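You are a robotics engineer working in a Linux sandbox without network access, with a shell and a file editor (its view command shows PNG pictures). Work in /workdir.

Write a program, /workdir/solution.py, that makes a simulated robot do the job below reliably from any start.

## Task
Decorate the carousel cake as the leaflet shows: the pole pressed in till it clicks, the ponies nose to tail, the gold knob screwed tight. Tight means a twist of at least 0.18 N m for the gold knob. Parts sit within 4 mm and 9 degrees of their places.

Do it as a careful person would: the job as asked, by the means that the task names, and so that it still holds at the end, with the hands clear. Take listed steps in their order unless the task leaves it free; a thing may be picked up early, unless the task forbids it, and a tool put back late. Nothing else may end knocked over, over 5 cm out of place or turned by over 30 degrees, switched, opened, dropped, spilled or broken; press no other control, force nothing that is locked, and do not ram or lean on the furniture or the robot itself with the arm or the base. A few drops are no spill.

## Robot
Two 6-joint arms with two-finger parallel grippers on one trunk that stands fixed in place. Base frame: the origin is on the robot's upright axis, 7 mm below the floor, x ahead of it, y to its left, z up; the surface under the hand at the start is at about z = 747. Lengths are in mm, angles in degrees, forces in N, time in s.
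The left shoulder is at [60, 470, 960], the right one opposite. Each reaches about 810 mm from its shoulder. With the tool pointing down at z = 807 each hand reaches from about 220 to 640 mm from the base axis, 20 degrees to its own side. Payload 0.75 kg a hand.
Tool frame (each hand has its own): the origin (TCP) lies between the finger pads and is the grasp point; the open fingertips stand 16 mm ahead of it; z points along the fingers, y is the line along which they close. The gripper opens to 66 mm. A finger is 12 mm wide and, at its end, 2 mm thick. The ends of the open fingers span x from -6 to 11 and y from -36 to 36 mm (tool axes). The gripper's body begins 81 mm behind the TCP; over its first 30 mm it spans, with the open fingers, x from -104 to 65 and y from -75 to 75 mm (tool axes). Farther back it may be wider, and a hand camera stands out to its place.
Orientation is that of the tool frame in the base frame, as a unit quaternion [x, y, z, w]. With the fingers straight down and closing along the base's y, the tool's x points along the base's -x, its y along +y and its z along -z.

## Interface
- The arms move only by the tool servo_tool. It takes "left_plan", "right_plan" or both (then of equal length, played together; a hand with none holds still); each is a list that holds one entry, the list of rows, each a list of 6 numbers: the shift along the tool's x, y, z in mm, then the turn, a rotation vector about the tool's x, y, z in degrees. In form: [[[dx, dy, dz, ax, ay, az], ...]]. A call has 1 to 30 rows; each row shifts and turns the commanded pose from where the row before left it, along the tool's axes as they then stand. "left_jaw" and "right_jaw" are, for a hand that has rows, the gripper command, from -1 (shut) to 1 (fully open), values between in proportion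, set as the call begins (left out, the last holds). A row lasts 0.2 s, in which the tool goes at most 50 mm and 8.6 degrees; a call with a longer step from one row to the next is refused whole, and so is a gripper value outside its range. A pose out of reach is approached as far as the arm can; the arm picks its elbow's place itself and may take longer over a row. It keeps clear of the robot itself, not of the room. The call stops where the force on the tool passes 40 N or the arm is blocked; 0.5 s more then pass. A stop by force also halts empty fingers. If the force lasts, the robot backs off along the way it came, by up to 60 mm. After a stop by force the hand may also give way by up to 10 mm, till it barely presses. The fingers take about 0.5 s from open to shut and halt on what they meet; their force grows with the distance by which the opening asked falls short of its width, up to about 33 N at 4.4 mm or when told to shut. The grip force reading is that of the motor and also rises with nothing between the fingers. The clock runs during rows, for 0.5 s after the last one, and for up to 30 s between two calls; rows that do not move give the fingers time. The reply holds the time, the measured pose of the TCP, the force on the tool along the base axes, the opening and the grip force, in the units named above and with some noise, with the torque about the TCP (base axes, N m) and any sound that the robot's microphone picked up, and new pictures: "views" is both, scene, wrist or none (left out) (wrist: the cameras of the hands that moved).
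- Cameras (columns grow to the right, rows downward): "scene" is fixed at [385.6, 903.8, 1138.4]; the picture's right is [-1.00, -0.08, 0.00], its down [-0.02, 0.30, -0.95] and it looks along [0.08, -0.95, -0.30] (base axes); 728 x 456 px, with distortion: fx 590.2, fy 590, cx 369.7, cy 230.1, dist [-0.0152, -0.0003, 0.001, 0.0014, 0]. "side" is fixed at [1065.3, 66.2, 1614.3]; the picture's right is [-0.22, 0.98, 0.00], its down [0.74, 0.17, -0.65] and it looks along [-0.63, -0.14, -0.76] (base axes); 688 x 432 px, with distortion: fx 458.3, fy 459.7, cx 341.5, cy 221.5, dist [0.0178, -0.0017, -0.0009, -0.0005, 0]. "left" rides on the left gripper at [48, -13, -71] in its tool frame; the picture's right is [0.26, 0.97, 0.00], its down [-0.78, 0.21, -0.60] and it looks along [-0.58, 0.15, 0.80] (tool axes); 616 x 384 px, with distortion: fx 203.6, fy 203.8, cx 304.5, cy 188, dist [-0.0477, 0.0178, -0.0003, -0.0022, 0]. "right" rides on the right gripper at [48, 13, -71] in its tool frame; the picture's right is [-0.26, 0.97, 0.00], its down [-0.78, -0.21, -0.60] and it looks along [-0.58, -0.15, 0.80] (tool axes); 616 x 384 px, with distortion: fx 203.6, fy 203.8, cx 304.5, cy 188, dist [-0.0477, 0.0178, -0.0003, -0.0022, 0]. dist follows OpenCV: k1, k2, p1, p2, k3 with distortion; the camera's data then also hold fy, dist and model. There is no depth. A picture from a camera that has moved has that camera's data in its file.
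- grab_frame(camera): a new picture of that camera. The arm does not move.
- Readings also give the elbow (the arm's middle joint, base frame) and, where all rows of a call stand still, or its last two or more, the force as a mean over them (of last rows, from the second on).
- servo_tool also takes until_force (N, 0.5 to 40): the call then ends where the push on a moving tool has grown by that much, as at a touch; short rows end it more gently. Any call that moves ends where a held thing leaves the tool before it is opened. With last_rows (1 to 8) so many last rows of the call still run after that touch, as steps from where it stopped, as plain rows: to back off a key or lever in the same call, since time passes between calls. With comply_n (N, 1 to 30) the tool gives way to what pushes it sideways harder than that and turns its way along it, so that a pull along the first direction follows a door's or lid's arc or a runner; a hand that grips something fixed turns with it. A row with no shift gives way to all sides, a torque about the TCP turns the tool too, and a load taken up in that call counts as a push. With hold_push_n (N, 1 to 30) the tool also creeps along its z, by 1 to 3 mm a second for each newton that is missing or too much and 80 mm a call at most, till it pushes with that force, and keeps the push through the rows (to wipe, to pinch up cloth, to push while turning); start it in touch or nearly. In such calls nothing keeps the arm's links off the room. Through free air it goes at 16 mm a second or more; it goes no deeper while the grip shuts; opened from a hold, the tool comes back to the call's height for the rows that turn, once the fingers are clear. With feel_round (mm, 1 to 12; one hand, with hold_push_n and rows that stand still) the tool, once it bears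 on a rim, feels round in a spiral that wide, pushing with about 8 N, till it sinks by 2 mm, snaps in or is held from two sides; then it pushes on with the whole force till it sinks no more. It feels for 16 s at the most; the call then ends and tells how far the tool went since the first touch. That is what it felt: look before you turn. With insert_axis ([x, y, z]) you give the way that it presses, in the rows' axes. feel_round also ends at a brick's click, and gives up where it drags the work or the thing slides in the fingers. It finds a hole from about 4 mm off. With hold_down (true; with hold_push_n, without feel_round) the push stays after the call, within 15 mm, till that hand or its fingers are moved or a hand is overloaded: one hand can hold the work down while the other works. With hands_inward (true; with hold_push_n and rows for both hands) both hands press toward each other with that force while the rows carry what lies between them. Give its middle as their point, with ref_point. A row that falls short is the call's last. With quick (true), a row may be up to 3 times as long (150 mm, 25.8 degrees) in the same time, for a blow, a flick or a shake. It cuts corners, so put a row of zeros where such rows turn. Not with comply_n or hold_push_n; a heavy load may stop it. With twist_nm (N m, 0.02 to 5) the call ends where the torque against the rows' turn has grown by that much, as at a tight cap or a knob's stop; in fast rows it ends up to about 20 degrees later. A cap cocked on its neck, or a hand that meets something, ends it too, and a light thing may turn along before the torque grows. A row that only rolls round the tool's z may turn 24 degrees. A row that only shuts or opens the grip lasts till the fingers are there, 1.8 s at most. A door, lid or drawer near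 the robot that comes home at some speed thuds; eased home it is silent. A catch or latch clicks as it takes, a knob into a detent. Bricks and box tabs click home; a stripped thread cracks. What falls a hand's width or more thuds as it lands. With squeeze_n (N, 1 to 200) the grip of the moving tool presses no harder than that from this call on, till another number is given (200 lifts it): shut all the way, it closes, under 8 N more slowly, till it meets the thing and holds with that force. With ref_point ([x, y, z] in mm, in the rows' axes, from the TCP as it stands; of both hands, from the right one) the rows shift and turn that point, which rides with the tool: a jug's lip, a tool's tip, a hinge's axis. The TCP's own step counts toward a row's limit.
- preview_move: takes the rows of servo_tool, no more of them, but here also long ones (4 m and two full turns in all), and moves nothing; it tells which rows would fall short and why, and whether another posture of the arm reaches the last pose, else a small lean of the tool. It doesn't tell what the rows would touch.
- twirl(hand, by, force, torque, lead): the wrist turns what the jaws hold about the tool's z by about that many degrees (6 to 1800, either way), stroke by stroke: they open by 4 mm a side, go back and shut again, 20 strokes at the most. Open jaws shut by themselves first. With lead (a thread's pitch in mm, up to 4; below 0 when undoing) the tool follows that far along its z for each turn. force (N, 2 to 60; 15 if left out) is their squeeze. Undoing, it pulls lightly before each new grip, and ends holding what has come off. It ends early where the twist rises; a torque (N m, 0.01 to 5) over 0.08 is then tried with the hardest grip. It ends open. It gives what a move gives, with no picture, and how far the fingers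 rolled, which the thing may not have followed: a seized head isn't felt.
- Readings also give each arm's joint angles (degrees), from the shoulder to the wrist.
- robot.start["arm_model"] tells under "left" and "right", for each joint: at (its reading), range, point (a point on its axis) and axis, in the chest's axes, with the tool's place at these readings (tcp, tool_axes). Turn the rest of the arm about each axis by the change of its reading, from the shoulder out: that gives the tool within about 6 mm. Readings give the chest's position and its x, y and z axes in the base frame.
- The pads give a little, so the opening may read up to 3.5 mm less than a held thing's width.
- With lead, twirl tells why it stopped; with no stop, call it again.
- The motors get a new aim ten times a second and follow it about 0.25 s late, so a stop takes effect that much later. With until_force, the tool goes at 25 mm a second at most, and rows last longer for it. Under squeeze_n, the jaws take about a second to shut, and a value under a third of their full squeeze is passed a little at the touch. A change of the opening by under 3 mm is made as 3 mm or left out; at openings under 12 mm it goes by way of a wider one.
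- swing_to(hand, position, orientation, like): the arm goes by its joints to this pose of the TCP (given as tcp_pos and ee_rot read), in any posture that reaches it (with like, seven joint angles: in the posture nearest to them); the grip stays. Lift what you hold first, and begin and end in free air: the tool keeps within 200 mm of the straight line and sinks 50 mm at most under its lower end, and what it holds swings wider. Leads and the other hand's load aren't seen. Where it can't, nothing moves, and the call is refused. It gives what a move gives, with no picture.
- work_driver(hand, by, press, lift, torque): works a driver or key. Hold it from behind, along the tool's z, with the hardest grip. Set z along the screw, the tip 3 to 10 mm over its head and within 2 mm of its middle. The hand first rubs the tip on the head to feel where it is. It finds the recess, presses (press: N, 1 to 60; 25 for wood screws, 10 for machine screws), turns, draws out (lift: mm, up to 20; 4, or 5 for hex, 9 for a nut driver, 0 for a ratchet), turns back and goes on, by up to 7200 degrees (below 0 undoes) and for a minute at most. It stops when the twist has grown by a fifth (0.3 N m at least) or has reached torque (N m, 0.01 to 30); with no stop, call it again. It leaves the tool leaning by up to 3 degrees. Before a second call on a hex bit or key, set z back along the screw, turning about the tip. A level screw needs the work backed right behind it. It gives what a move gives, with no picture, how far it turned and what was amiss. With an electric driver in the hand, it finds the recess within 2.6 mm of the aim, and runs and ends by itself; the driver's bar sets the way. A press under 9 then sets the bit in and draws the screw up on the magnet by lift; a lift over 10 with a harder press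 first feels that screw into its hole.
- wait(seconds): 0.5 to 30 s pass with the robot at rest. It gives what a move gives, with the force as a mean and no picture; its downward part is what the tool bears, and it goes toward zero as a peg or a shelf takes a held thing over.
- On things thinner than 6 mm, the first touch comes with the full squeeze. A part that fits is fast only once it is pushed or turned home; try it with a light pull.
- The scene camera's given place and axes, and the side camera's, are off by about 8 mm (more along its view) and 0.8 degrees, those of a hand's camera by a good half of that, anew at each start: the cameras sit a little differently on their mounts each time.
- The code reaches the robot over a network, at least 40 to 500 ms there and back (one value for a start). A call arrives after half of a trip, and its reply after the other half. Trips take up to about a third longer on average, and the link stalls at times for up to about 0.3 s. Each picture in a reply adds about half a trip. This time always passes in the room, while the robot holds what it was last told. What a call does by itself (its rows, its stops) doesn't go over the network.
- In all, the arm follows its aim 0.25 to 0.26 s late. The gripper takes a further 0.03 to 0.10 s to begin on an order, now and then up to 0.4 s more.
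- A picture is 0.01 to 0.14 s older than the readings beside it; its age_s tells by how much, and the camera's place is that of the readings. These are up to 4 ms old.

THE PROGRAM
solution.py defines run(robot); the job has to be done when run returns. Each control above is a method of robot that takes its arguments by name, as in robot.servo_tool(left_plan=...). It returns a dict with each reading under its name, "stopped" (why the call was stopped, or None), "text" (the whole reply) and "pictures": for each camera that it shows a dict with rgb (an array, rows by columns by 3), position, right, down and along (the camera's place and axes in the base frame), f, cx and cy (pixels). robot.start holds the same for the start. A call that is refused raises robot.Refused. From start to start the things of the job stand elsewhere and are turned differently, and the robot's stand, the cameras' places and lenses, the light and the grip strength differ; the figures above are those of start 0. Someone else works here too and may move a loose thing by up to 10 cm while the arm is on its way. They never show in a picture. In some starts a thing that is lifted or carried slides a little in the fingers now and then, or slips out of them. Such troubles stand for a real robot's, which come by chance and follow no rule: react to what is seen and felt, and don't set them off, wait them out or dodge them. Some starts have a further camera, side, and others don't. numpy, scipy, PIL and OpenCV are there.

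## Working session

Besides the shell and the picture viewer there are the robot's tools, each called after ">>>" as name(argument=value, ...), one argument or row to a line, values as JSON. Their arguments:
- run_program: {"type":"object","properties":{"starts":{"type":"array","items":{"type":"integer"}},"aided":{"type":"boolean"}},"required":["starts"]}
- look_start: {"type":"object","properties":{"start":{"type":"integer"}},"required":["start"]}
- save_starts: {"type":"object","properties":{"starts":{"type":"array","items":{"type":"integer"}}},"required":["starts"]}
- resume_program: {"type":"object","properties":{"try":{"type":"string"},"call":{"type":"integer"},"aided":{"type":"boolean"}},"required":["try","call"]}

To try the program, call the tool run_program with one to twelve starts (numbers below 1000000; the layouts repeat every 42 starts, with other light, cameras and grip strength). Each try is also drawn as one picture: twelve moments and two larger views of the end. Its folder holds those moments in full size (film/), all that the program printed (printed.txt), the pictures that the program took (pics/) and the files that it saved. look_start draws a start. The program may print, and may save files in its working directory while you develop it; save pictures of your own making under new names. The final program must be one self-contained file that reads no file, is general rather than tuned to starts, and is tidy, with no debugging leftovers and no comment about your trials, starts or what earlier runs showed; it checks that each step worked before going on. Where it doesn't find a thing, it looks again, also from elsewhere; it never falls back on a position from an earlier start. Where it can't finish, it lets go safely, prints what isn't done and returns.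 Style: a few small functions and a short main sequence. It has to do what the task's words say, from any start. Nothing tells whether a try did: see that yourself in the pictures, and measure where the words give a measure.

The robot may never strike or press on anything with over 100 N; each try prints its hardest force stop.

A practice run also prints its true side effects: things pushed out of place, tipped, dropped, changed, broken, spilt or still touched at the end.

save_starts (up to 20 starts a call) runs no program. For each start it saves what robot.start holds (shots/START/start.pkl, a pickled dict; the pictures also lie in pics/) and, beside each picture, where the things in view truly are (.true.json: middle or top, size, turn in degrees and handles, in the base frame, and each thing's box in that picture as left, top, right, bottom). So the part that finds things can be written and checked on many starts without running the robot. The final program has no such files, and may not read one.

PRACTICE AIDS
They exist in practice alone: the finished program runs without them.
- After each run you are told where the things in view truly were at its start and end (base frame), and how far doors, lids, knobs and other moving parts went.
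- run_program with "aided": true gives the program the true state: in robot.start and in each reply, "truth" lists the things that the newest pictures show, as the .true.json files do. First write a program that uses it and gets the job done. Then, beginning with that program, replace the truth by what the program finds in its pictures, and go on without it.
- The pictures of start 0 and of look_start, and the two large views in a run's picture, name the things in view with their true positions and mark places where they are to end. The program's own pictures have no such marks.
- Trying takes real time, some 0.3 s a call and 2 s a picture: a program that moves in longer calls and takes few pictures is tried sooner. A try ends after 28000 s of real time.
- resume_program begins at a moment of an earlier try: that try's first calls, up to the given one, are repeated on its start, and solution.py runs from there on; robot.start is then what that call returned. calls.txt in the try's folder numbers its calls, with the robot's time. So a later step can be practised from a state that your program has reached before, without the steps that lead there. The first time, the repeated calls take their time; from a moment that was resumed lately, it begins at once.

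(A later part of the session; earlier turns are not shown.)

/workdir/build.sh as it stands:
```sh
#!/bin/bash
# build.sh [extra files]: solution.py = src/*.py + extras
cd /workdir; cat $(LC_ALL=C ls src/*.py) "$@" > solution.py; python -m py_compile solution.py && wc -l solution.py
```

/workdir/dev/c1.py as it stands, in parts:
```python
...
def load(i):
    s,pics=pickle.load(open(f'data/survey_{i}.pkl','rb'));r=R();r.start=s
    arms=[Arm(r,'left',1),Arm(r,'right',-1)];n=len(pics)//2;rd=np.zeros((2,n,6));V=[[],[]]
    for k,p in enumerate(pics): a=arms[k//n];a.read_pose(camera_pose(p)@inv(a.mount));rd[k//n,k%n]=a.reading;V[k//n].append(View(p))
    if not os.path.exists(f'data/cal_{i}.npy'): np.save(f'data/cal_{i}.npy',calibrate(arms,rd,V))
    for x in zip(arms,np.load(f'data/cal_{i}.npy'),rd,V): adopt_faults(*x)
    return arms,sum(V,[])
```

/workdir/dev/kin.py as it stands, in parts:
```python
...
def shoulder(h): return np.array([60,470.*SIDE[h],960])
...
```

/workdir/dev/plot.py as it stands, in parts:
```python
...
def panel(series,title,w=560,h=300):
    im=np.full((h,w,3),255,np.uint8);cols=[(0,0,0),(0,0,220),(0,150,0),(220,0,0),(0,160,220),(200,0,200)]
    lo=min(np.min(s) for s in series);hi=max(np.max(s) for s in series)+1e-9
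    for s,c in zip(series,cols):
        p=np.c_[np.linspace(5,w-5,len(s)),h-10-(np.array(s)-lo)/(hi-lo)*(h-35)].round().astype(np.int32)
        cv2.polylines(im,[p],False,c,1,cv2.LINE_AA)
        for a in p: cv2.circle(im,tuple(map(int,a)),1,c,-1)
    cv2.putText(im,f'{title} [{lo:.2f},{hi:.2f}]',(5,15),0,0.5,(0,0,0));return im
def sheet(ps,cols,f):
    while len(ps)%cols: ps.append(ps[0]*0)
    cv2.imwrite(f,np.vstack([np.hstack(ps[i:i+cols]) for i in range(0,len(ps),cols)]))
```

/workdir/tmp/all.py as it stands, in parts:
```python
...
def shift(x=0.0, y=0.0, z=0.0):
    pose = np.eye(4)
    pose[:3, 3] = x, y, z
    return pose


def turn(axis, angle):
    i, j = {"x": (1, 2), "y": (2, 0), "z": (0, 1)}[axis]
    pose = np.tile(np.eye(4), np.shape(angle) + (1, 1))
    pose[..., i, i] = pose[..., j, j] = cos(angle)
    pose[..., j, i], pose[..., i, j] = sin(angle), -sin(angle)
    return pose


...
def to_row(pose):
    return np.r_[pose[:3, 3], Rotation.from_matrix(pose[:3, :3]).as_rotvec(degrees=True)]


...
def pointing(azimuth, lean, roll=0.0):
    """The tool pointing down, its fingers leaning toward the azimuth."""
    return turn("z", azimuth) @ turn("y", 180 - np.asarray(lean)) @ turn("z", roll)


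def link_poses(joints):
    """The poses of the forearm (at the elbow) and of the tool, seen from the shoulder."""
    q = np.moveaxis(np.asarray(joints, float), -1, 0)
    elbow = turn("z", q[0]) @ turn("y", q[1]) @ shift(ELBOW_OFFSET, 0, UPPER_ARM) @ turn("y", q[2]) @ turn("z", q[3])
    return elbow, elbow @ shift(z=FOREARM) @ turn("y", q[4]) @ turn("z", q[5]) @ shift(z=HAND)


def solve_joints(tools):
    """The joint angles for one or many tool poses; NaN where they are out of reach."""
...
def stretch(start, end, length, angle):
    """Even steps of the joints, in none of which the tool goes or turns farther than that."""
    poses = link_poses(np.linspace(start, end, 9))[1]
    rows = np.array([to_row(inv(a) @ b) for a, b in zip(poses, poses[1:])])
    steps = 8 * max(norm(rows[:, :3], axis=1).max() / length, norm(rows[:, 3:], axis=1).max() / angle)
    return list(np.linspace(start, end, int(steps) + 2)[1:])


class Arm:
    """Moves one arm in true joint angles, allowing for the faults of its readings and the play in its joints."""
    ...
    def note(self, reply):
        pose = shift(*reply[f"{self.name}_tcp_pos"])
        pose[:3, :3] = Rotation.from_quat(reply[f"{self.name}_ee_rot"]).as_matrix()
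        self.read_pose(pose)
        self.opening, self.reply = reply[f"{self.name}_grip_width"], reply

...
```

```bash
cd /workdir && sed -n '98,106p' runs/014*/calls.txt | cut -c1-300; ls runs/014*/ runs/009*/ runs/008*/ | head -40; head -c 1500 dev/e3.py; echo; head -c 1500 dev/t2.py
```

```text
98 182.6 s servo_tool
99 183.4 s servo_tool
100 184.9 s servo_tool
101 186.1 s servo_tool
102 186.8 s servo_tool
103 187.6 s servo_tool
104 188.3 s servo_tool
105 189.2 s servo_tool
106 189.9 s servo_tool
runs/008_start0/:
calls.txt
film
film.png
log.pkl
pics
printed.txt
solution.py

runs/009_start0/:
calls.txt
film
film.png
pics
printed.txt
solution.py
views.pkl

runs/014_start7/:
calls.txt
film
film.png
fit
log.txt
pics
printed.txt
solution.py
state_101.pkl
state_44.pkl
state_73.pkl
view
def run(robot):
    s=robot.start
    cur={h:pose(s,h) for h in SIDE}
    log=[]
    def go(Ms,tag,**kw):
        rows={h:rows_between(cur[h],Ms[h],30,7) for h in SIDE};n=max(map(len,rows.values()))
        r=robot.servo_tool(**{h+'_plan':[rows[h]+[[0]*6]*(n-len(rows[h]))] for h in SIDE},**kw)
        cur.update(Ms); log.append((tag,Ms,r)); return r
    M={h:T(tool(0,35),(640,470*SIDE[h],1010)) for h in SIDE}; go(M,'start')
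    q={h:ik(h,M[h]) for h in SIDE}
    seq=list(range(30))+list(range(30,-10,-1))
    for k in seq:
        go({'left':fk('left',q['left']+rad(0.03*k)*np.array([1,0,0,0,0,0])),'right':fk('right',q['right']+rad(0.03*k)*np.array([1,-2,2,2,2,2]))},'j')
    for k in seq:
        go({'left':T(None,(0.5*k,0,0))@M['left'],'right':T(None,(0,0.4*k,0))@M['right']},'c')
    pickle.dump((s,log),open('log.pkl','wb'))

import sys;sys.path.insert(0,'.')
from dev.lib import *
import dev.kin as kin
s,log=pickle.load(open('runs/008_start0/log.pkl','rb'))
ps=[]
for tag,h in (('j','left'),('j','right'),('c','left'),('c','right')):
    sh=kin.shoulder(h);L=[l for l in log if l[0]==tag]
    q=np.array([solve_joints(sh,kin.pose(l[2],h)) for l in L]);c=np.array([solve_joints(sh,l[1][h]) for l in L]);qq=np.degrees([kin.joints(l[2],h) for l in L])
    for j in range(5): ps.append(panel([c[:,j]-c[0,j],q[:,j]-c[0,j],qq[:,j]-c[0,j]],f'{tag} {h} q{j+1}',400,300))
sheet(ps,5,'tmp/a.png')
```

```bash
cd /workdir && cat > dev/e9.py <<'E'
def run(robot):
    arms=[Arm(robot,'left',1),Arm(robot,'right',-1)];C=[a.reading.copy() for a in arms];D=[];rng=np.random.default_rng(1)
    def go(goals,tag,still=0):
        rows=[]
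        for c,g in zip(C,goals):
            P=link_poses([c]+stretch(c,g,40,7))[1];rows.append([to_row(inv(a)@b).tolist() for a,b in zip(P,P[1:])])
        n=max(map(len,rows))+still
        r=robot.servo_tool(**{a.name+'_plan':[x+[[0]*6]*(n-len(x))] for a,x in zip(arms,rows)});C[:]=goals
        for a in arms: a.note(r)
        D.append((tag,np.array(C),np.array([a.reading for a in arms]),r['t'],[r[a.name+'_force']+r[a.name+'_wrist_torque'] for a in arms]))
    for n,(d,z,az,lean) in enumerate([(600,1000,0,30),(600,900,0,20),(520,900,0,20),(400,900,30,15),(680,1050,-20,55),(280,900,60,10)]):
        q=[solve_joints(turn('z',a.side*10)@shift(d,0,z-960)@pointing(az,lean)) for a in arms];go(q,(n,'go'))
        amp=np.array([.5,1.2,.9,.6,.6,.6])
        for s in (1.5,1.6,1.6,1,0,-.3,-.6,-.8,-1,-1.05,-1.1,-1.2,-1.5,-1.5,-1,0,.3,.6,.8,1,1.05,1.1,1.2,-1,-1,1,1):
            go([x+s*amp for x in q],(n,s))
    pickle.dump(D,open('play.pkl','wb'))
E
./build.sh dev/hook.py dev/e9.py
```

```text
1318 solution.py
```

>>> run_program(
  starts=[7],
)

```text
start 7: the program ran to its end; ended at 141 s after 168 calls; force stops 0; side effects: none; picture: runs/015_start7/film.png
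truly, at the start (base frame, mm): carousel ring cake middle [468.0, -72.0, 791.0], turned -91.0 degrees; carousel deck middle [496.0, 183.0, 754.0], turned -76.0 degrees; carousel barrel middle [412.0, -391.0, 782.0], turned -57.0 degrees; white sugar pony middle [543.0, -287.0, 791.0], turned -84.0 degrees; pink sugar pony middle [495.0, -371.0, 791.0], turned -84.0 degrees; white sugar pony middle [559.0, -443.0, 791.0], turned -84.0 degrees; pink sugar pony middle [551.0, -365.0, 791.0], turned -84.0 degrees; white sugar pony middle [503.0, -448.0, 791.0], turned -84.0 degrees; pink sugar pony middle [488.0, -293.0, 791.0], turned -84.0 degrees; striped canopy middle [296.0, 185.0, 764.0], turned -86.0 degrees; blue flag middle [421.0, 304.0, 777.0], turned -93.0 degrees; pink meringue middle [347.0, -261.0, 760.0], turned -161.0 degrees; yellow meringue middle [276.0, -129.0, 760.0], turned -5.0 degrees; pink meringue middle [528.0, -550.0, 760.0], turned -118.0 degrees; yellow meringue middle [308.0, -430.0, 760.0], turned 88.0 degrees; pink meringue middle [463.0, -573.0, 760.0], turned 33.0 degrees
truly, at the end (base frame, mm): carousel ring cake middle [468.0, -72.0, 791.0], turned -91.0 degrees; carousel deck middle [496.0, 183.0, 754.0], turned -76.0 degrees; carousel barrel middle [412.0, -391.0, 782.0], turned -57.0 degrees; white sugar pony middle [543.0, -287.0, 791.0], turned -84.0 degrees; pink sugar pony middle [495.0, -371.0, 791.0], turned -84.0 degrees; white sugar pony middle [559.0, -443.0, 791.0], turned -84.0 degrees; pink sugar pony middle [551.0, -365.0, 791.0], turned -84.0 degrees; white sugar pony middle [503.0, -448.0, 791.0], turned -84.0 degrees; pink sugar pony middle [488.0, -293.0, 791.0], turned -84.0 degrees; striped canopy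 middle [296.0, 185.0, 764.0], turned -86.0 degrees; blue flag middle [421.0, 304.0, 777.0], turned -93.0 degrees; pink meringue middle [347.0, -261.0, 760.0], turned -161.0 degrees; yellow meringue middle [276.0, -129.0, 760.0], turned -5.0 degrees; pink meringue middle [528.0, -550.0, 760.0], turned -118.0 degrees; yellow meringue middle [308.0, -430.0, 760.0], turned 88.0 degrees; pink meringue middle [463.0, -573.0, 760.0], turned 33.0 degrees
```

```bash
cd /workdir && cat > dev/t3.py <<'E'
import sys;sys.path.insert(0,'.')
from dev.lib import *
D=pickle.load(open(glob.glob('runs/015*/play.pkl')[0],'rb'));C=np.array([d[1] for d in D]);Q=np.array([d[2] for d in D])
sheet([panel([(C-Q)[:,a,j] for a in (0,1)],f'lag q{j+1}',900,260) for j in range(6)],2,'tmp/a.png')
for k in range(29,56): print(D[k][0][1],(C-Q)[k,0,:5],(Q[k]-Q[k-1])[0,:5])
E
python dev/t3.py
```

```text
1.5 [ 0.14 -0.   -0.31  1.68  0.24] [0.23 1.54 0.73 0.86 0.91]
1.6 [ 0.19 -0.1  -0.23  1.59  0.2 ] [-0.    0.22  0.01  0.16  0.1 ]
1.6 [ 0.11 -0.07 -0.54  1.75  0.34] [ 0.07 -0.03  0.31 -0.16 -0.14]
1 [-0.15 -0.74 -1.09  1.37  0.07] [-0.04 -0.05  0.01  0.02 -0.09]
0 [-0.42 -1.77 -0.93  1.58 -0.22] [-0.23 -0.17 -1.06 -0.81 -0.31]
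-0.3 [-0.39 -1.89 -0.66  1.69 -0.15] [-0.18 -0.24 -0.54 -0.29 -0.25]
-0.6 [-0.35 -1.73 -1.12  1.5   0.15] [-0.18 -0.52  0.19  0.   -0.48]
-0.8 [-0.38 -1.9  -0.48  1.39 -0.39] [-0.08 -0.07 -0.82 -0.    0.42]
-1 [-0.44 -1.74 -0.5   1.61  0.06] [-0.04 -0.4  -0.16 -0.34 -0.57]
-1.05 [-0.43 -1.81 -0.41  1.54 -0.32] [-0.04  0.01 -0.13  0.04  0.34]
-1.1 [-0.42 -1.79 -0.14  1.64 -0.53] [-0.03 -0.08 -0.32 -0.13  0.18]
-1.2 [-0.45 -1.89 -0.28  1.58 -0.45] [-0.02 -0.02  0.05 -0.   -0.14]
-1.5 [-0.48 -1.82 -0.54  1.59 -0.02] [-0.12 -0.43 -0.02 -0.19 -0.6 ]
-1.5 [-0.41 -1.84 -0.39  1.56 -0.15] [-0.07  0.02 -0.15  0.03  0.13]
-1 [-0.17 -1.19 -0.06  1.7  -0.23] [ 0.01 -0.05  0.13  0.15  0.38]
0 [ 0.19 -0.43  0.67  1.59 -0.36] [0.14 0.44 0.17 0.71 0.73]
0.3 [ 0.09 -0.41  0.41  1.75 -0.12] [ 0.25  0.34  0.53  0.02 -0.07]
0.6 [ 0.26 -0.22  0.11  1.47  0.01] [-0.02  0.17  0.57  0.47  0.05]
0.8 [ 0.16 -0.19 -0.1   1.62  0.27] [ 0.2   0.21  0.39 -0.03 -0.14]
1 [ 0.1   0.01 -0.5   1.77  0.54] [ 0.17  0.04  0.58 -0.03 -0.15]
1.05 [ 0.19 -0.27 -0.32  1.66 -0.03] [-0.06  0.34 -0.13  0.14  0.6 ]
1.1 [ 0.06 -0.38 -0.12  1.73 -0.1 ] [ 0.15  0.17 -0.16 -0.03  0.1 ]
1.2 [ 0.11 -0.22 -0.12  1.8   0.12] [ 0.   -0.03  0.09 -0.01 -0.16]
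-1 [-0.35 -1.96 -0.26  1.62 -0.19] [-0.64 -0.9  -1.84 -1.14 -1.01]
-1 [-0.36 -1.89 -0.35  1.64 -0.05] [ 0.01 -0.07  0.09 -0.02 -0.14]
1 [-0.01 -0.31  0.11  1.78  0.25] [0.65 0.82 1.34 1.06 0.9 ]
1 [-0.   -0.4  -0.15  1.75  0.13] [-0.01  0.09  0.25  0.03  0.12]
```

View /workdir/tmp/a.png

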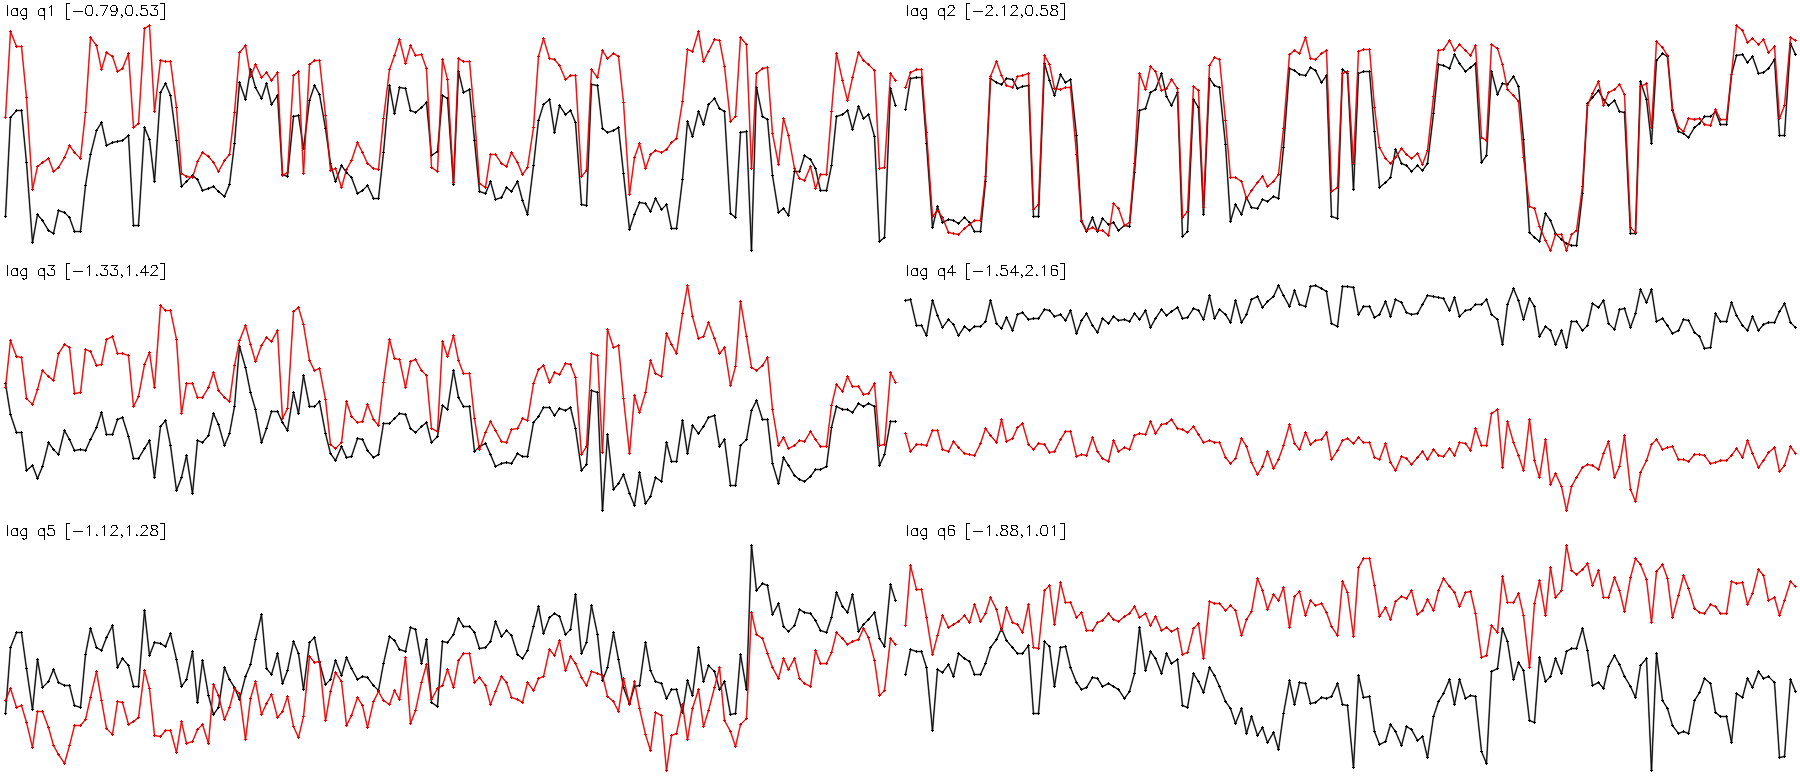

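```bash
cd /workdir && python - <<'E'
import sys;sys.path.insert(0,'.')
from dev.lib import *
s,log=pickle.load(open('runs/008_start0/log.pkl','rb'))
class R: start=s
np.set_printoptions(precision=3)
for h,side in (('left',1),('right',-1)):
    a=Arm(R,h,side);Q=[];J=[];E=[];P=[]
    for tag,M,r in log:
        if tag=='j': a.note(r);Q.append(a.reading);J.append(r[h+'_joint angles']);E.append(r[h+'_elbow']);P.append(r[h+'_tcp_pos'])
    n=lambda X:np.diff(np.array(X),2,axis=0).std(0)/6**.5
    print(h,'poseq',n(Q),'\n joints',n(J),'elbow',n(E),'tcp',n(P));print(np.mean(Q,0),np.mean(J,0),np.mean(E,0),(a.shoulder@link_poses(np.mean(Q,0))[0])[:3,3])
print(log[5][2]['text'])
print({k:v for k,v in s['pictures']['left'].items() if k!='rgb'})
E
grep -n "def joints" -A3 dev/kin.py
```

```text
left poseq [0.027 0.017 0.029 0.089 0.081 0.065] 
 joints [0.025 0.013 0.    0.016 0.069 0.061 0.046] elbow [0.053 0.137 0.024] tcp [0.18  0.255 0.121]
[ 0.745 22.3   76.74  -1.707 46.74   0.689] [-0.736 22.353  0.    76.684  1.671 46.881 -0.691] [ 228.967  472.134 1215.006] [ 228.871  472.196 1214.986]
right poseq [0.034 0.036 0.071 0.119 0.112 0.129] 
 joints [0.036 0.027 0.    0.047 0.096 0.092 0.087] elbow [0.171 0.135 0.1  ] tcp [0.266 0.341 0.36 ]
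[ 0.309 22.081 76.496  1.277 48.207  0.765] [ 0.317 22.1    0.    76.484  1.279 48.259  0.713] [ 227.914 -469.144 1215.674] [ 227.908 -469.093 1215.629]
t: 9.5
left_tcp_pos: [636.2, 469.1, 1002.0]
left_ee_rot: [-0.004, 0.956, -0.012, 0.292]
left_force: [-12.1, -0.7, -2.0]
left_wrist_torque: [0.02, 0.09, 0.12]
left_grip_width: 65.9
left_grip_force: 0.1
left_joint angles: [-0.4, 22.3, 0.0, 76.8, 1.8, 47.1, -0.7]
left_elbow: [228.9, 471.0, 1214.8]
right_tcp_pos: [635.9, -468.6, 1005.9]
right_ee_rot: [0.004, 0.956, 0.008, 0.292]
right_force: [-11.6, 0.4, -2.6]
right_wrist_torque: [-0.04, -0.11, -0.04]
right_grip_width: 65.9
right_grip_force: 0.0
right_joint angles: [-0.1, 22.1, 0.0, 76.3, 1.1, 47.8, -0.2]
right_elbow: [228.0, -470.1, 1215.9]
left joints allow a turn about the tool's z of: [170.0, -170.0]
right joints allow a turn about the tool's z of: [170.0, -170.0]
chest position: [-0.1, -0.1, 960.0]
chest axes: [[1.0, 0.0, 0.0], [0.0, 1.0, 0.0], [0.0, 0.0, 1.0]]
{'position': array([ 234.8,   46.3, 1130.9]), 'right': array([-0.251,  0.968,  0.024]), 'down': array([0.782, 0.188, 0.594]), 'along': array([ 0.57 ,  0.168, -0.804]), 'f': 203.6, 'cx': 304.5, 'cy': 188.0, 'fy': 203.8, 'dist': array([-0.048,  0.018, -0.   , -0.002,  0.   ]), 'model': 'radial', 'age_s': 0.024}
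18:def joints(r,h):
19-    q=rad(np.array(r[h+'_joint angles']))[[0,1,3,4,5,6]]; q[[0,3,5]]*=-SIDE[h]; return q
20-def fk(h,q):
21-    M=T(Rz(q[0])@Ry(q[1]),shoulder(h))@T(Ry(q[2])@Rz(q[3]),(59.5,0,300))@T(Ry(q[4])@Rz(q[5]),(0,0,300))
```

```bash
cd /workdir && python - <<'E'
import sys;sys.path.insert(0,'.')
from dev.lib import *
D=pickle.load(open(glob.glob('runs/015*/play.pkl')[0],'rb'));C=np.array([d[1] for d in D]);Q=np.array([d[2] for d in D]);P=link_poses(Q)[1];PC=link_poses(C)[1]
for k in range(1,90):
    if D[k][0]==D[k-1][0]: print(D[k][0],D[k][3]-D[k-1][3],to_row(inv(P[k-1,0])@P[k,0]),to_row(inv(P[k-1,1])@P[k,1]))
for k in range(33,43): print(D[k][0],to_row(inv(PC[k,0])@P[k,0]),D[k][4][0])
s,log=pickle.load(open('runs/008_start0/log.pkl','rb'))
print([l[2]['left_ee_rot'] for l in log[1:8]],[l[2]['left_joint angles'] for l in log[1:8]])
E
```

```text
(0, 1.6) 0.7000000000000002 [-0. -0. -0. -0. -0.  0.] [ 0.04 -0.    0.09 -0.   -0.   -0.  ]
(0, -1.5) 0.7000000000000011 [-0.05 -0.   -0.09 -0.    0.   -0.  ] [-0.03 -0.2   0.02  0.14 -0.01  0.08]
(0, -1) 0.8000000000000007 [-0.  0.  0. -0.  0. -0.] [-1.24 -0.53 -1.13  0.09 -0.23 -0.02]
(0, 1) 0.8000000000000007 [ 1.97  0.83  1.45 -0.05  0.58  0.02] [ 0.22  0.19  0.34 -0.1   0.15  0.02]
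(1, 1.6) 0.6999999999999993 [1.31 0.27 1.09 0.12 0.14 0.11] [ 0.  0. -0. -0. -0.  0.]
(1, -1.5) 0.7000000000000028 [-0.39 -0.67 -0.46 -0.   -0.   -0.  ] [-0.3  -0.27 -0.09 -0.01 -0.11  0.  ]
(1, -1) 0.6999999999999957 [-0.21  0.07 -0.24  0.01 -0.11  0.  ] [-1.69 -0.12 -1.29 -0.03 -0.36  0.02]
(1, 1) 0.7000000000000028 [ 2.42  0.02  1.97 -0.02  0.47  0.13] [ 0.34  0.15  0.31 -0.1   0.12  0.02]
(2, 1.6) 0.7000000000000028 [ 0.62  0.1   0.03  0.09  0.24 -0.01] [-0.07  0.02  0.12  0.   -0.    0.  ]
(2, -1.5) 0.8000000000000043 [ 0.   -0.51  0.02  0.13  0.03  0.1 ] [-0.23 -0.3  -0.44  0.1  -0.12 -0.02]
(2, -1) 0.7000000000000028 [-0.24 -0.14 -0.12 -0.02 -0.   -0.11] [-0.32 -0.16 -0.2   0.1  -0.12 -0.02]
(2, 1) 0.7999999999999972 [ 0.6   0.18  0.65 -0.01  0.11  0.  ] [0.67 0.92 0.54 0.   0.   0.  ]
(3, 1.6) 0.7999999999999972 [ 0.06 -0.08 -0.02  0.   -0.    0.  ] [ 0.  0.  0. -0.  0.  0.]
(1, 0) [15.07 -0.35 20.48  1.2   2.91 -0.42] [2.2, 1.2, -4.8, 0.09, 0.15, -0.1]
(1, -0.3) [13.75 -0.82 20.46  1.28  2.69 -0.49] [5.8, 1.0, -3.7, 0.04, 0.1, -0.04]
(1, -0.6) [15.   -0.46 20.9   1.11  2.69 -0.5 ] [2.3, 1.5, -3.9, -0.05, 0.1, -0.07]
(1, -0.8) [13.62  0.18 19.72  1.    2.76 -0.44] [5.7, 1.7, -4.6, -0.03, 0.11, -0.1]
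(1, -1) [11.45  0.29 18.38  1.15  2.18 -0.53] [6.1, 1.4, -3.3, 0.02, -0.06, -0.08]
(1, -1.05) [12.56  0.37 18.63  1.09  2.53 -0.51] [-1.3, 0.5, -4.6, -0.03, -0.09, -0.08]
(1, -1.1) [11.46 -0.05 17.32  1.19  2.45 -0.52] [4.6, 1.7, -3.5, -0.03, 0.09, -0.1]
(1, -1.2) [12.6   0.48 18.81  1.12  2.61 -0.48] [2.1, 0.6, -4.1, 0.06, -0.07, -0.09]
(1, -1.5) [12.52  0.98 19.28  1.09  2.37 -0.41] [6.0, 1.2, -3.1, 0.12, 0.12, -0.1]
(1, -1.5) [12.11  0.32 18.82  1.09  2.37 -0.41] [10.4, 2.3, -2.6, 0.11, 0.17, -0.14]
[[-0.005, 0.956, -0.012, 0.292], [-0.005, 0.957, -0.011, 0.291], [-0.004, 0.956, -0.012, 0.292], [-0.004, 0.956, -0.012, 0.292], [-0.004, 0.956, -0.012, 0.292], [-0.004, 0.956, -0.012, 0.292], [-0.003, 0.956, -0.012, 0.292]] [[-0.4, 22.2, 0.0, 76.9, 1.8, 47.1, -0.7], [-0.4, 22.3, 0.0, 76.9, 1.8, 47.1, -0.7], [-0.4, 22.3, 0.0, 76.9, 1.8, 47.1, -0.7], [-0.4, 22.3, 0.0, 76.8, 1.8, 47.1, -0.7], [-0.4, 22.3, 0.0, 76.8, 1.8, 47.1, -0.7], [-0.4, 22.3, 0.0, 76.8, 1.8, 47.1, -0.7], [-0.4, 22.3, 0.0, 76.8, 1.9, 47.1, -0.9]]
```

```bash
cd /workdir && cat > dev/e9.py <<'E'
def run(robot):
    arms=[Arm(robot,'left',1),Arm(robot,'right',-1)];C=[a.reading.copy() for a in arms];D=[];rng=np.random.default_rng(1)
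    def rec(r,tag):
        for a in arms: a.note(r)
        D.append((tag,np.array(C),np.array([a.reading for a in arms]),r['t'],r))
    def go(goals,tag,parts=1):
        rows=[]
        for c,g in zip(C,goals):
            P=link_poses([c]+stretch(c,g,40,7) if parts==1 else np.linspace(c,g,parts+1))[1];rows.append([to_row(inv(a)@b).tolist() for a,b in zip(P,P[1:])])
        n=max(map(len,rows))
        r=robot.servo_tool(**{a.name+'_plan':[x+[[0]*6]*(n-len(x))] for a,x in zip(arms,rows)});C[:]=goals;rec(r,tag)
    r=robot.preview_move(left_plan=[[[0]*6]]);log(r);fast='left_tcp_pos' in r
    for n,(d,z,az,lean) in enumerate([(600,900,0,20)]):
        q=[solve_joints(turn('z',a.side*10)@shift(d,0,z-960)@pointing(az,lean)) for a in arms];go(q,(n,'go'))
        amp=np.array([.5,1.2,.9,.6,.6,.6])
        for parts in (1,4):
          for s in (1.5,0,-.3,-.6,-.8,-1,-1.05,-1.1,-1.2,0,.3,.6,.7):
            go([x+s*amp for x in q],(n,s),parts)
            for k in range(8 if fast else 3): rec(robot.preview_move(left_plan=[[[0]*6]]) if fast else robot.wait(seconds=.5),'w')
    pickle.dump(D,open('play.pkl','wb'))
E
./build.sh dev/hook.py dev/e9.py
```

```text
1322 solution.py
```

>>> run_program(
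  starts=[7],
)

```text
start 7: the program ran to its end; ended at 114 s after 106 calls; force stops 0; side effects: none; picture: runs/016_start7/film.png
truly, at the start (base frame, mm): carousel ring cake middle [468.0, -72.0, 791.0], turned -91.0 degrees; carousel deck middle [496.0, 183.0, 754.0], turned -76.0 degrees; carousel barrel middle [412.0, -391.0, 782.0], turned -57.0 degrees; white sugar pony middle [543.0, -287.0, 791.0], turned -84.0 degrees; pink sugar pony middle [495.0, -371.0, 791.0], turned -84.0 degrees; white sugar pony middle [559.0, -443.0, 791.0], turned -84.0 degrees; pink sugar pony middle [551.0, -365.0, 791.0], turned -84.0 degrees; white sugar pony middle [503.0, -448.0, 791.0], turned -84.0 degrees; pink sugar pony middle [488.0, -293.0, 791.0], turned -84.0 degrees; striped canopy middle [296.0, 185.0, 764.0], turned -86.0 degrees; blue flag middle [421.0, 304.0, 777.0], turned -93.0 degrees; pink meringue middle [347.0, -261.0, 760.0], turned -161.0 degrees; yellow meringue middle [276.0, -129.0, 760.0], turned -5.0 degrees; pink meringue middle [528.0, -550.0, 760.0], turned -118.0 degrees; yellow meringue middle [308.0, -430.0, 760.0], turned 88.0 degrees; pink meringue middle [463.0, -573.0, 760.0], turned 33.0 degrees
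truly, at the end (base frame, mm): carousel ring cake middle [468.0, -72.0, 791.0], turned -91.0 degrees; carousel deck middle [496.0, 183.0, 754.0], turned -76.0 degrees; carousel barrel middle [412.0, -391.0, 782.0], turned -57.0 degrees; white sugar pony middle [543.0, -287.0, 791.0], turned -84.0 degrees; pink sugar pony middle [495.0, -371.0, 791.0], turned -84.0 degrees; white sugar pony middle [559.0, -443.0, 791.0], turned -84.0 degrees; pink sugar pony middle [551.0, -365.0, 791.0], turned -84.0 degrees; white sugar pony middle [503.0, -448.0, 791.0], turned -84.0 degrees; pink sugar pony middle [488.0, -293.0, 791.0], turned -84.0 degrees; striped canopy middle [296.0, 185.0, 764.0], turned -86.0 degrees; blue flag middle [421.0, 304.0, 777.0], turned -93.0 degrees; pink meringue middle [347.0, -261.0, 760.0], turned -161.0 degrees; yellow meringue middle [276.0, -129.0, 760.0], turned -5.0 degrees; pink meringue middle [528.0, -550.0, 760.0], turned -118.0 degrees; yellow meringue middle [308.0, -430.0, 760.0], turned 88.0 degrees; pink meringue middle [463.0, -573.0, 760.0], turned 33.0 degrees
```

```bash
cd /workdir && cut -c1-300 runs/016*/log.txt; cat > dev/t3.py <<'E'
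import sys;sys.path.insert(0,'.')
from dev.lib import *
D=pickle.load(open(glob.glob('runs/016*/play.pkl')[0],'rb'));C=np.array([d[1] for d in D]);Q=np.array([d[2] for d in D]);J=np.array([d[4]['right_joint angles'] for d in D])[:,[0,1,3,4,5,6]]
sheet([panel([C[:,1,j]-(C-Q)[:,1,j].mean(),Q[:,1,j],J[:,j]],f'q{j+1}',900,300) for j in range(6)],2,'tmp/a.png')
E
python dev/t3.py
```

```text
[0] {'stopped': None, 'text': 'every row is in reach', 'every row is in reach': '', 'pictures': {}}
```

View /workdir/tmp/a.png

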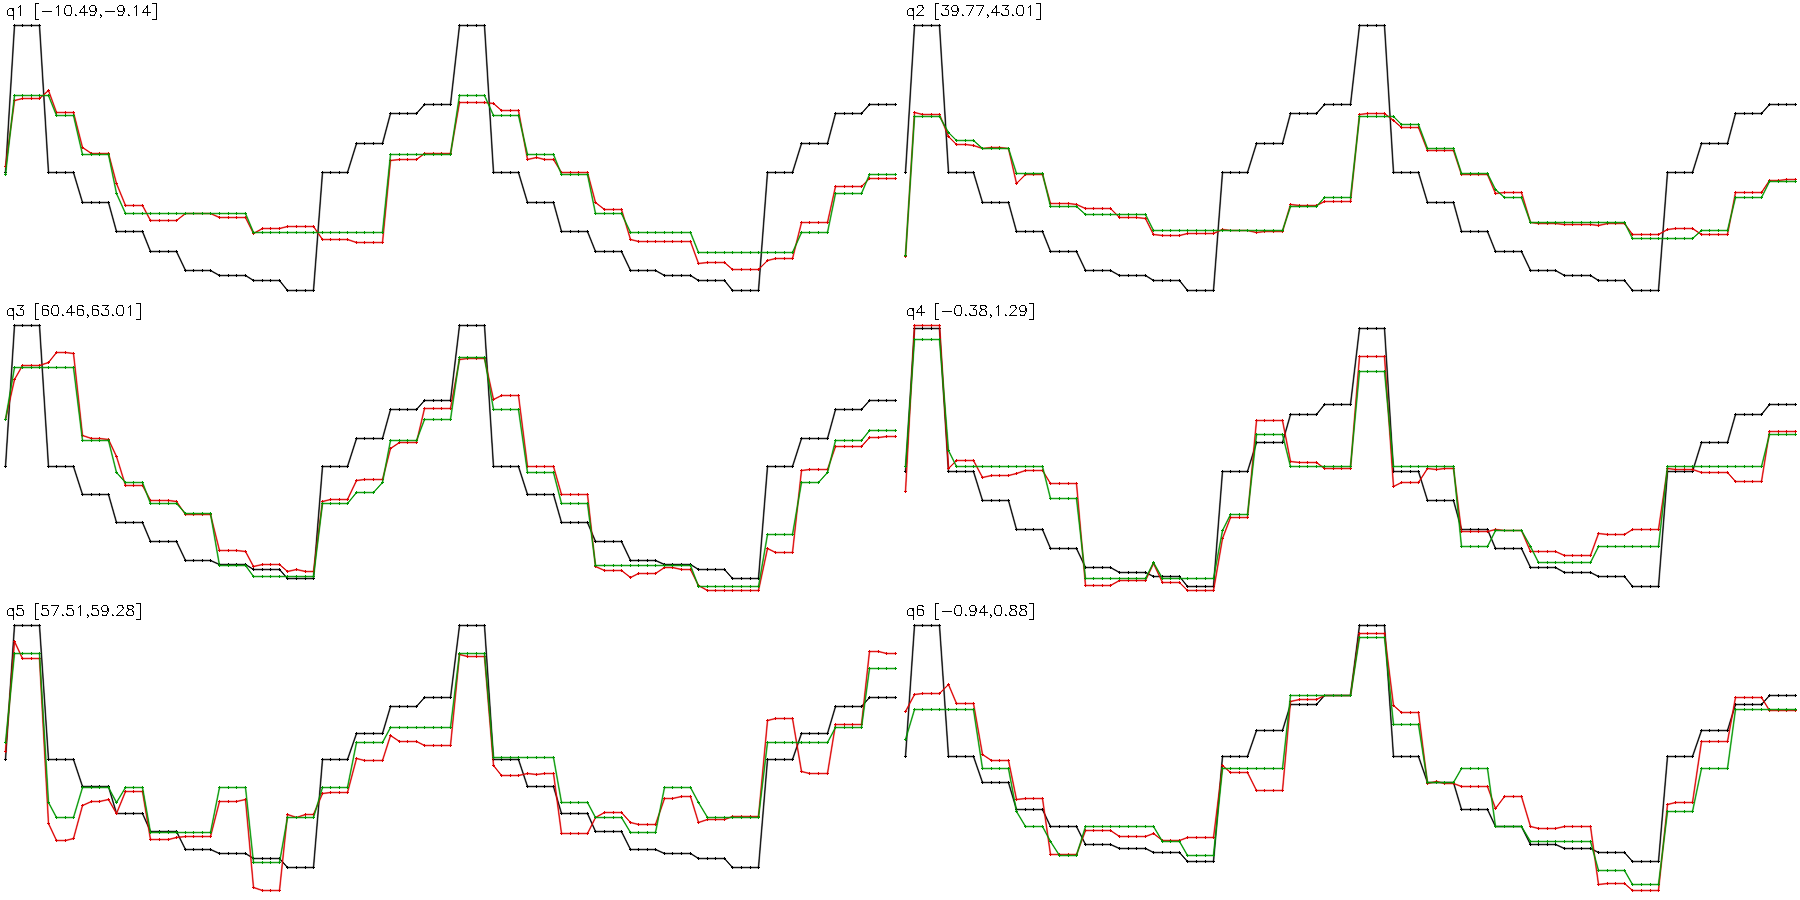

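```bash
cd /workdir && cat > dev/e9.py <<'E'
def run(robot):
    a=Arm(robot,'right',-1);D=[]
    def rec(r,tag): a.note(r);D.append((tag,a.reading,r))
    c=a.reading;q=solve_joints(turn('z',-10)@shift(600,0,-60)@pointing(0,20))
    def go(g,tag,still=0,**k):
        nonlocal c
        P=link_poses([c]+stretch(c,g,40,7))[1];c=g;rec(robot.servo_tool(right_plan=[[to_row(inv(x)@y).tolist() for x,y in zip(P,P[1:])]+[[0]*6]*still],**k),tag)
    go(q,'go');e=np.eye(6)
    for k in range(12): go(c,'zero')
    for k in range(20): go(c+.05*e[5],'q6')
    for k in range(20): go(c+.1*e[4],'q5')
    for k in range(20): go(c+.1*e[1],'q2')
    for k in range(20): go(c-.1*e[4],'q5 still',2)
    for k in range(20): go(c+.1*e[4],'q5 until',until_force=35)
    for k in range(20):
        c=c-.1*e[4];P=a.shoulder@link_poses(c)[1];rec(robot.swing_to(hand='right',position=P[:3,3].tolist(),orientation=Rotation.from_matrix(P[:3,:3]).as_quat().tolist()),'swing')
    pickle.dump(D,open('play.pkl','wb'))
E
./build.sh dev/hook.py dev/e9.py
```

```text
1319 solution.py
```

>>> run_program(
  starts=[7],
)

```text
start 7: the program ran to its end; ended at 110 s after 133 calls; force stops 0; side effects: none; picture: runs/017_start7/film.png
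truly, at the start (base frame, mm): carousel ring cake middle [468.0, -72.0, 791.0], turned -91.0 degrees; carousel deck middle [496.0, 183.0, 754.0], turned -76.0 degrees; carousel barrel middle [412.0, -391.0, 782.0], turned -57.0 degrees; white sugar pony middle [543.0, -287.0, 791.0], turned -84.0 degrees; pink sugar pony middle [495.0, -371.0, 791.0], turned -84.0 degrees; white sugar pony middle [559.0, -443.0, 791.0], turned -84.0 degrees; pink sugar pony middle [551.0, -365.0, 791.0], turned -84.0 degrees; white sugar pony middle [503.0, -448.0, 791.0], turned -84.0 degrees; pink sugar pony middle [488.0, -293.0, 791.0], turned -84.0 degrees; striped canopy middle [296.0, 185.0, 764.0], turned -86.0 degrees; blue flag middle [421.0, 304.0, 777.0], turned -93.0 degrees; pink meringue middle [347.0, -261.0, 760.0], turned -161.0 degrees; yellow meringue middle [276.0, -129.0, 760.0], turned -5.0 degrees; pink meringue middle [528.0, -550.0, 760.0], turned -118.0 degrees; yellow meringue middle [308.0, -430.0, 760.0], turned 88.0 degrees; pink meringue middle [463.0, -573.0, 760.0], turned 33.0 degrees
truly, at the end (base frame, mm): carousel ring cake middle [468.0, -72.0, 791.0], turned -91.0 degrees; carousel deck middle [496.0, 183.0, 754.0], turned -76.0 degrees; carousel barrel middle [412.0, -391.0, 782.0], turned -57.0 degrees; white sugar pony middle [543.0, -287.0, 791.0], turned -84.0 degrees; pink sugar pony middle [495.0, -371.0, 791.0], turned -84.0 degrees; white sugar pony middle [559.0, -443.0, 791.0], turned -84.0 degrees; pink sugar pony middle [551.0, -365.0, 791.0], turned -84.0 degrees; white sugar pony middle [503.0, -448.0, 791.0], turned -84.0 degrees; pink sugar pony middle [488.0, -293.0, 791.0], turned -84.0 degrees; striped canopy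 middle [296.0, 185.0, 764.0], turned -86.0 degrees; blue flag middle [421.0, 304.0, 777.0], turned -93.0 degrees; pink meringue middle [347.0, -261.0, 760.0], turned -161.0 degrees; yellow meringue middle [276.0, -129.0, 760.0], turned -5.0 degrees; pink meringue middle [528.0, -550.0, 760.0], turned -118.0 degrees; yellow meringue middle [308.0, -430.0, 760.0], turned 88.0 degrees; pink meringue middle [463.0, -573.0, 760.0], turned 33.0 degrees
```

```bash
cd /workdir && cat > dev/t3.py <<'E'
import sys;sys.path.insert(0,'.')
from dev.lib import *
D=pickle.load(open(sorted(glob.glob('runs/*/play.pkl'))[-1],'rb'));Q=np.array([d[1] for d in D]);J=np.array([d[2]['right_joint angles'] for d in D])[:,[0,1,3,4,5,6]]
sheet([panel([Q[:,j],Q[:,j],J[:,j]],f'q{j+1}',800,240) for j in range(6)],2,'tmp/a.png')
E
python dev/t3.py
```

```text
(no output)
```

View /workdir/tmp/a.png

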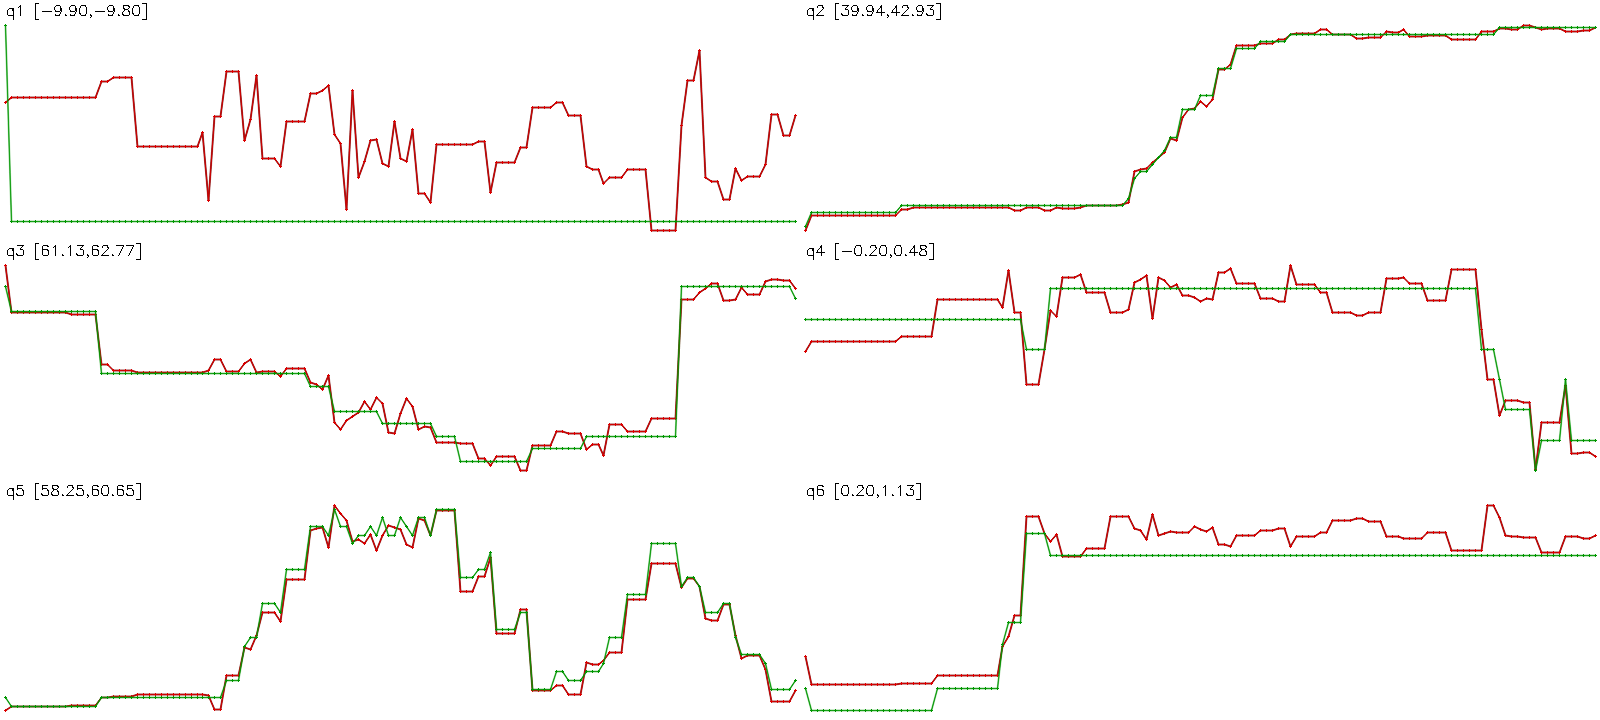

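```bash
cd /workdir && cat > dev/e9.py <<'E'
def run(robot):
    a=Arm(robot,'right',-1);D=[]
    def rec(r,tag): a.note(r);D.append((tag,a.reading,r,c))
    c=a.reading;q=solve_joints(turn('z',-10)@shift(600,0,-60)@pointing(0,20))
    def go(g,tag,more=(),**k):
        nonlocal c
        P=link_poses([c]+stretch(c,g,40,7))[1];c=g;rec(robot.servo_tool(right_plan=[[to_row(inv(x)@y).tolist() for x,y in zip(P,P[1:])]+[[0]*5+[m] for m in more]],**k),tag)
    go(q,'go');e=np.eye(6)
    for W in ((2,-2),(2,-2,2,-2)):
        for j,s in ((4,.1),(4,-.1),(2,.1),(2,-.1)):
            for k in range(16): go(c+s*e[j],'',W)
    pickle.dump(D,open('play.pkl','wb'))
E
./build.sh dev/hook.py dev/e9.py
```

```text
1314 solution.py
```

>>> run_program(
  starts=[7],
)

```text
start 7: the program ran to its end; ended at 177 s after 129 calls; force stops 0; side effects: none; picture: runs/018_start7/film.png
truly, at the start (base frame, mm): carousel ring cake middle [468.0, -72.0, 791.0], turned -91.0 degrees; carousel deck middle [496.0, 183.0, 754.0], turned -76.0 degrees; carousel barrel middle [412.0, -391.0, 782.0], turned -57.0 degrees; white sugar pony middle [543.0, -287.0, 791.0], turned -84.0 degrees; pink sugar pony middle [495.0, -371.0, 791.0], turned -84.0 degrees; white sugar pony middle [559.0, -443.0, 791.0], turned -84.0 degrees; pink sugar pony middle [551.0, -365.0, 791.0], turned -84.0 degrees; white sugar pony middle [503.0, -448.0, 791.0], turned -84.0 degrees; pink sugar pony middle [488.0, -293.0, 791.0], turned -84.0 degrees; striped canopy middle [296.0, 185.0, 764.0], turned -86.0 degrees; blue flag middle [421.0, 304.0, 777.0], turned -93.0 degrees; pink meringue middle [347.0, -261.0, 760.0], turned -161.0 degrees; yellow meringue middle [276.0, -129.0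, 760.0], turned -5.0 degrees; pink meringue middle [528.0, -550.0, 760.0], turned -118.0 degrees; yellow meringue middle [308.0, -430.0, 760.0], turned 88.0 degrees; pink meringue middle [463.0, -573.0, 760.0], turned 33.0 degrees
truly, at the end (base frame, mm): carousel ring cake middle [468.0, -72.0, 791.0], turned -91.0 degrees; carousel deck middle [496.0, 183.0, 754.0], turned -76.0 degrees; carousel barrel middle [412.0, -391.0, 782.0], turned -57.0 degrees; white sugar pony middle [543.0, -287.0, 791.0], turned -84.0 degrees; pink sugar pony middle [495.0, -371.0, 791.0], turned -84.0 degrees; white sugar pony middle [559.0, -443.0, 791.0], turned -84.0 degrees; pink sugar pony middle [551.0, -365.0, 791.0], turned -84.0 degrees; white sugar pony middle [503.0, -448.0, 791.0], turned -84.0 degrees; pink sugar pony middle [488.0, -293.0, 791.0], turned -84.0 degrees; striped canopy middle [296.0, 185.0, 764.0], turned -86.0 degrees; blue flag middle [421.0, 304.0, 777.0], turned -93.0 degrees; pink meringue middle [347.0, -261.0, 760.0], turned -161.0 degrees; yellow meringue middle [276.0, -129.0, 760.0], turned -5.0 degrees; pink meringue middle [528.0, -550.0, 760.0], turned -118.0 degrees; yellow meringue middle [308.0, -430.0, 760.0], turned 88.0 degrees; pink meringue middle [463.0, -573.0, 760.0], turned 33.0 degrees
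```

```bash
cd /workdir && python dev/t3.py
```

```text
(no output)
```

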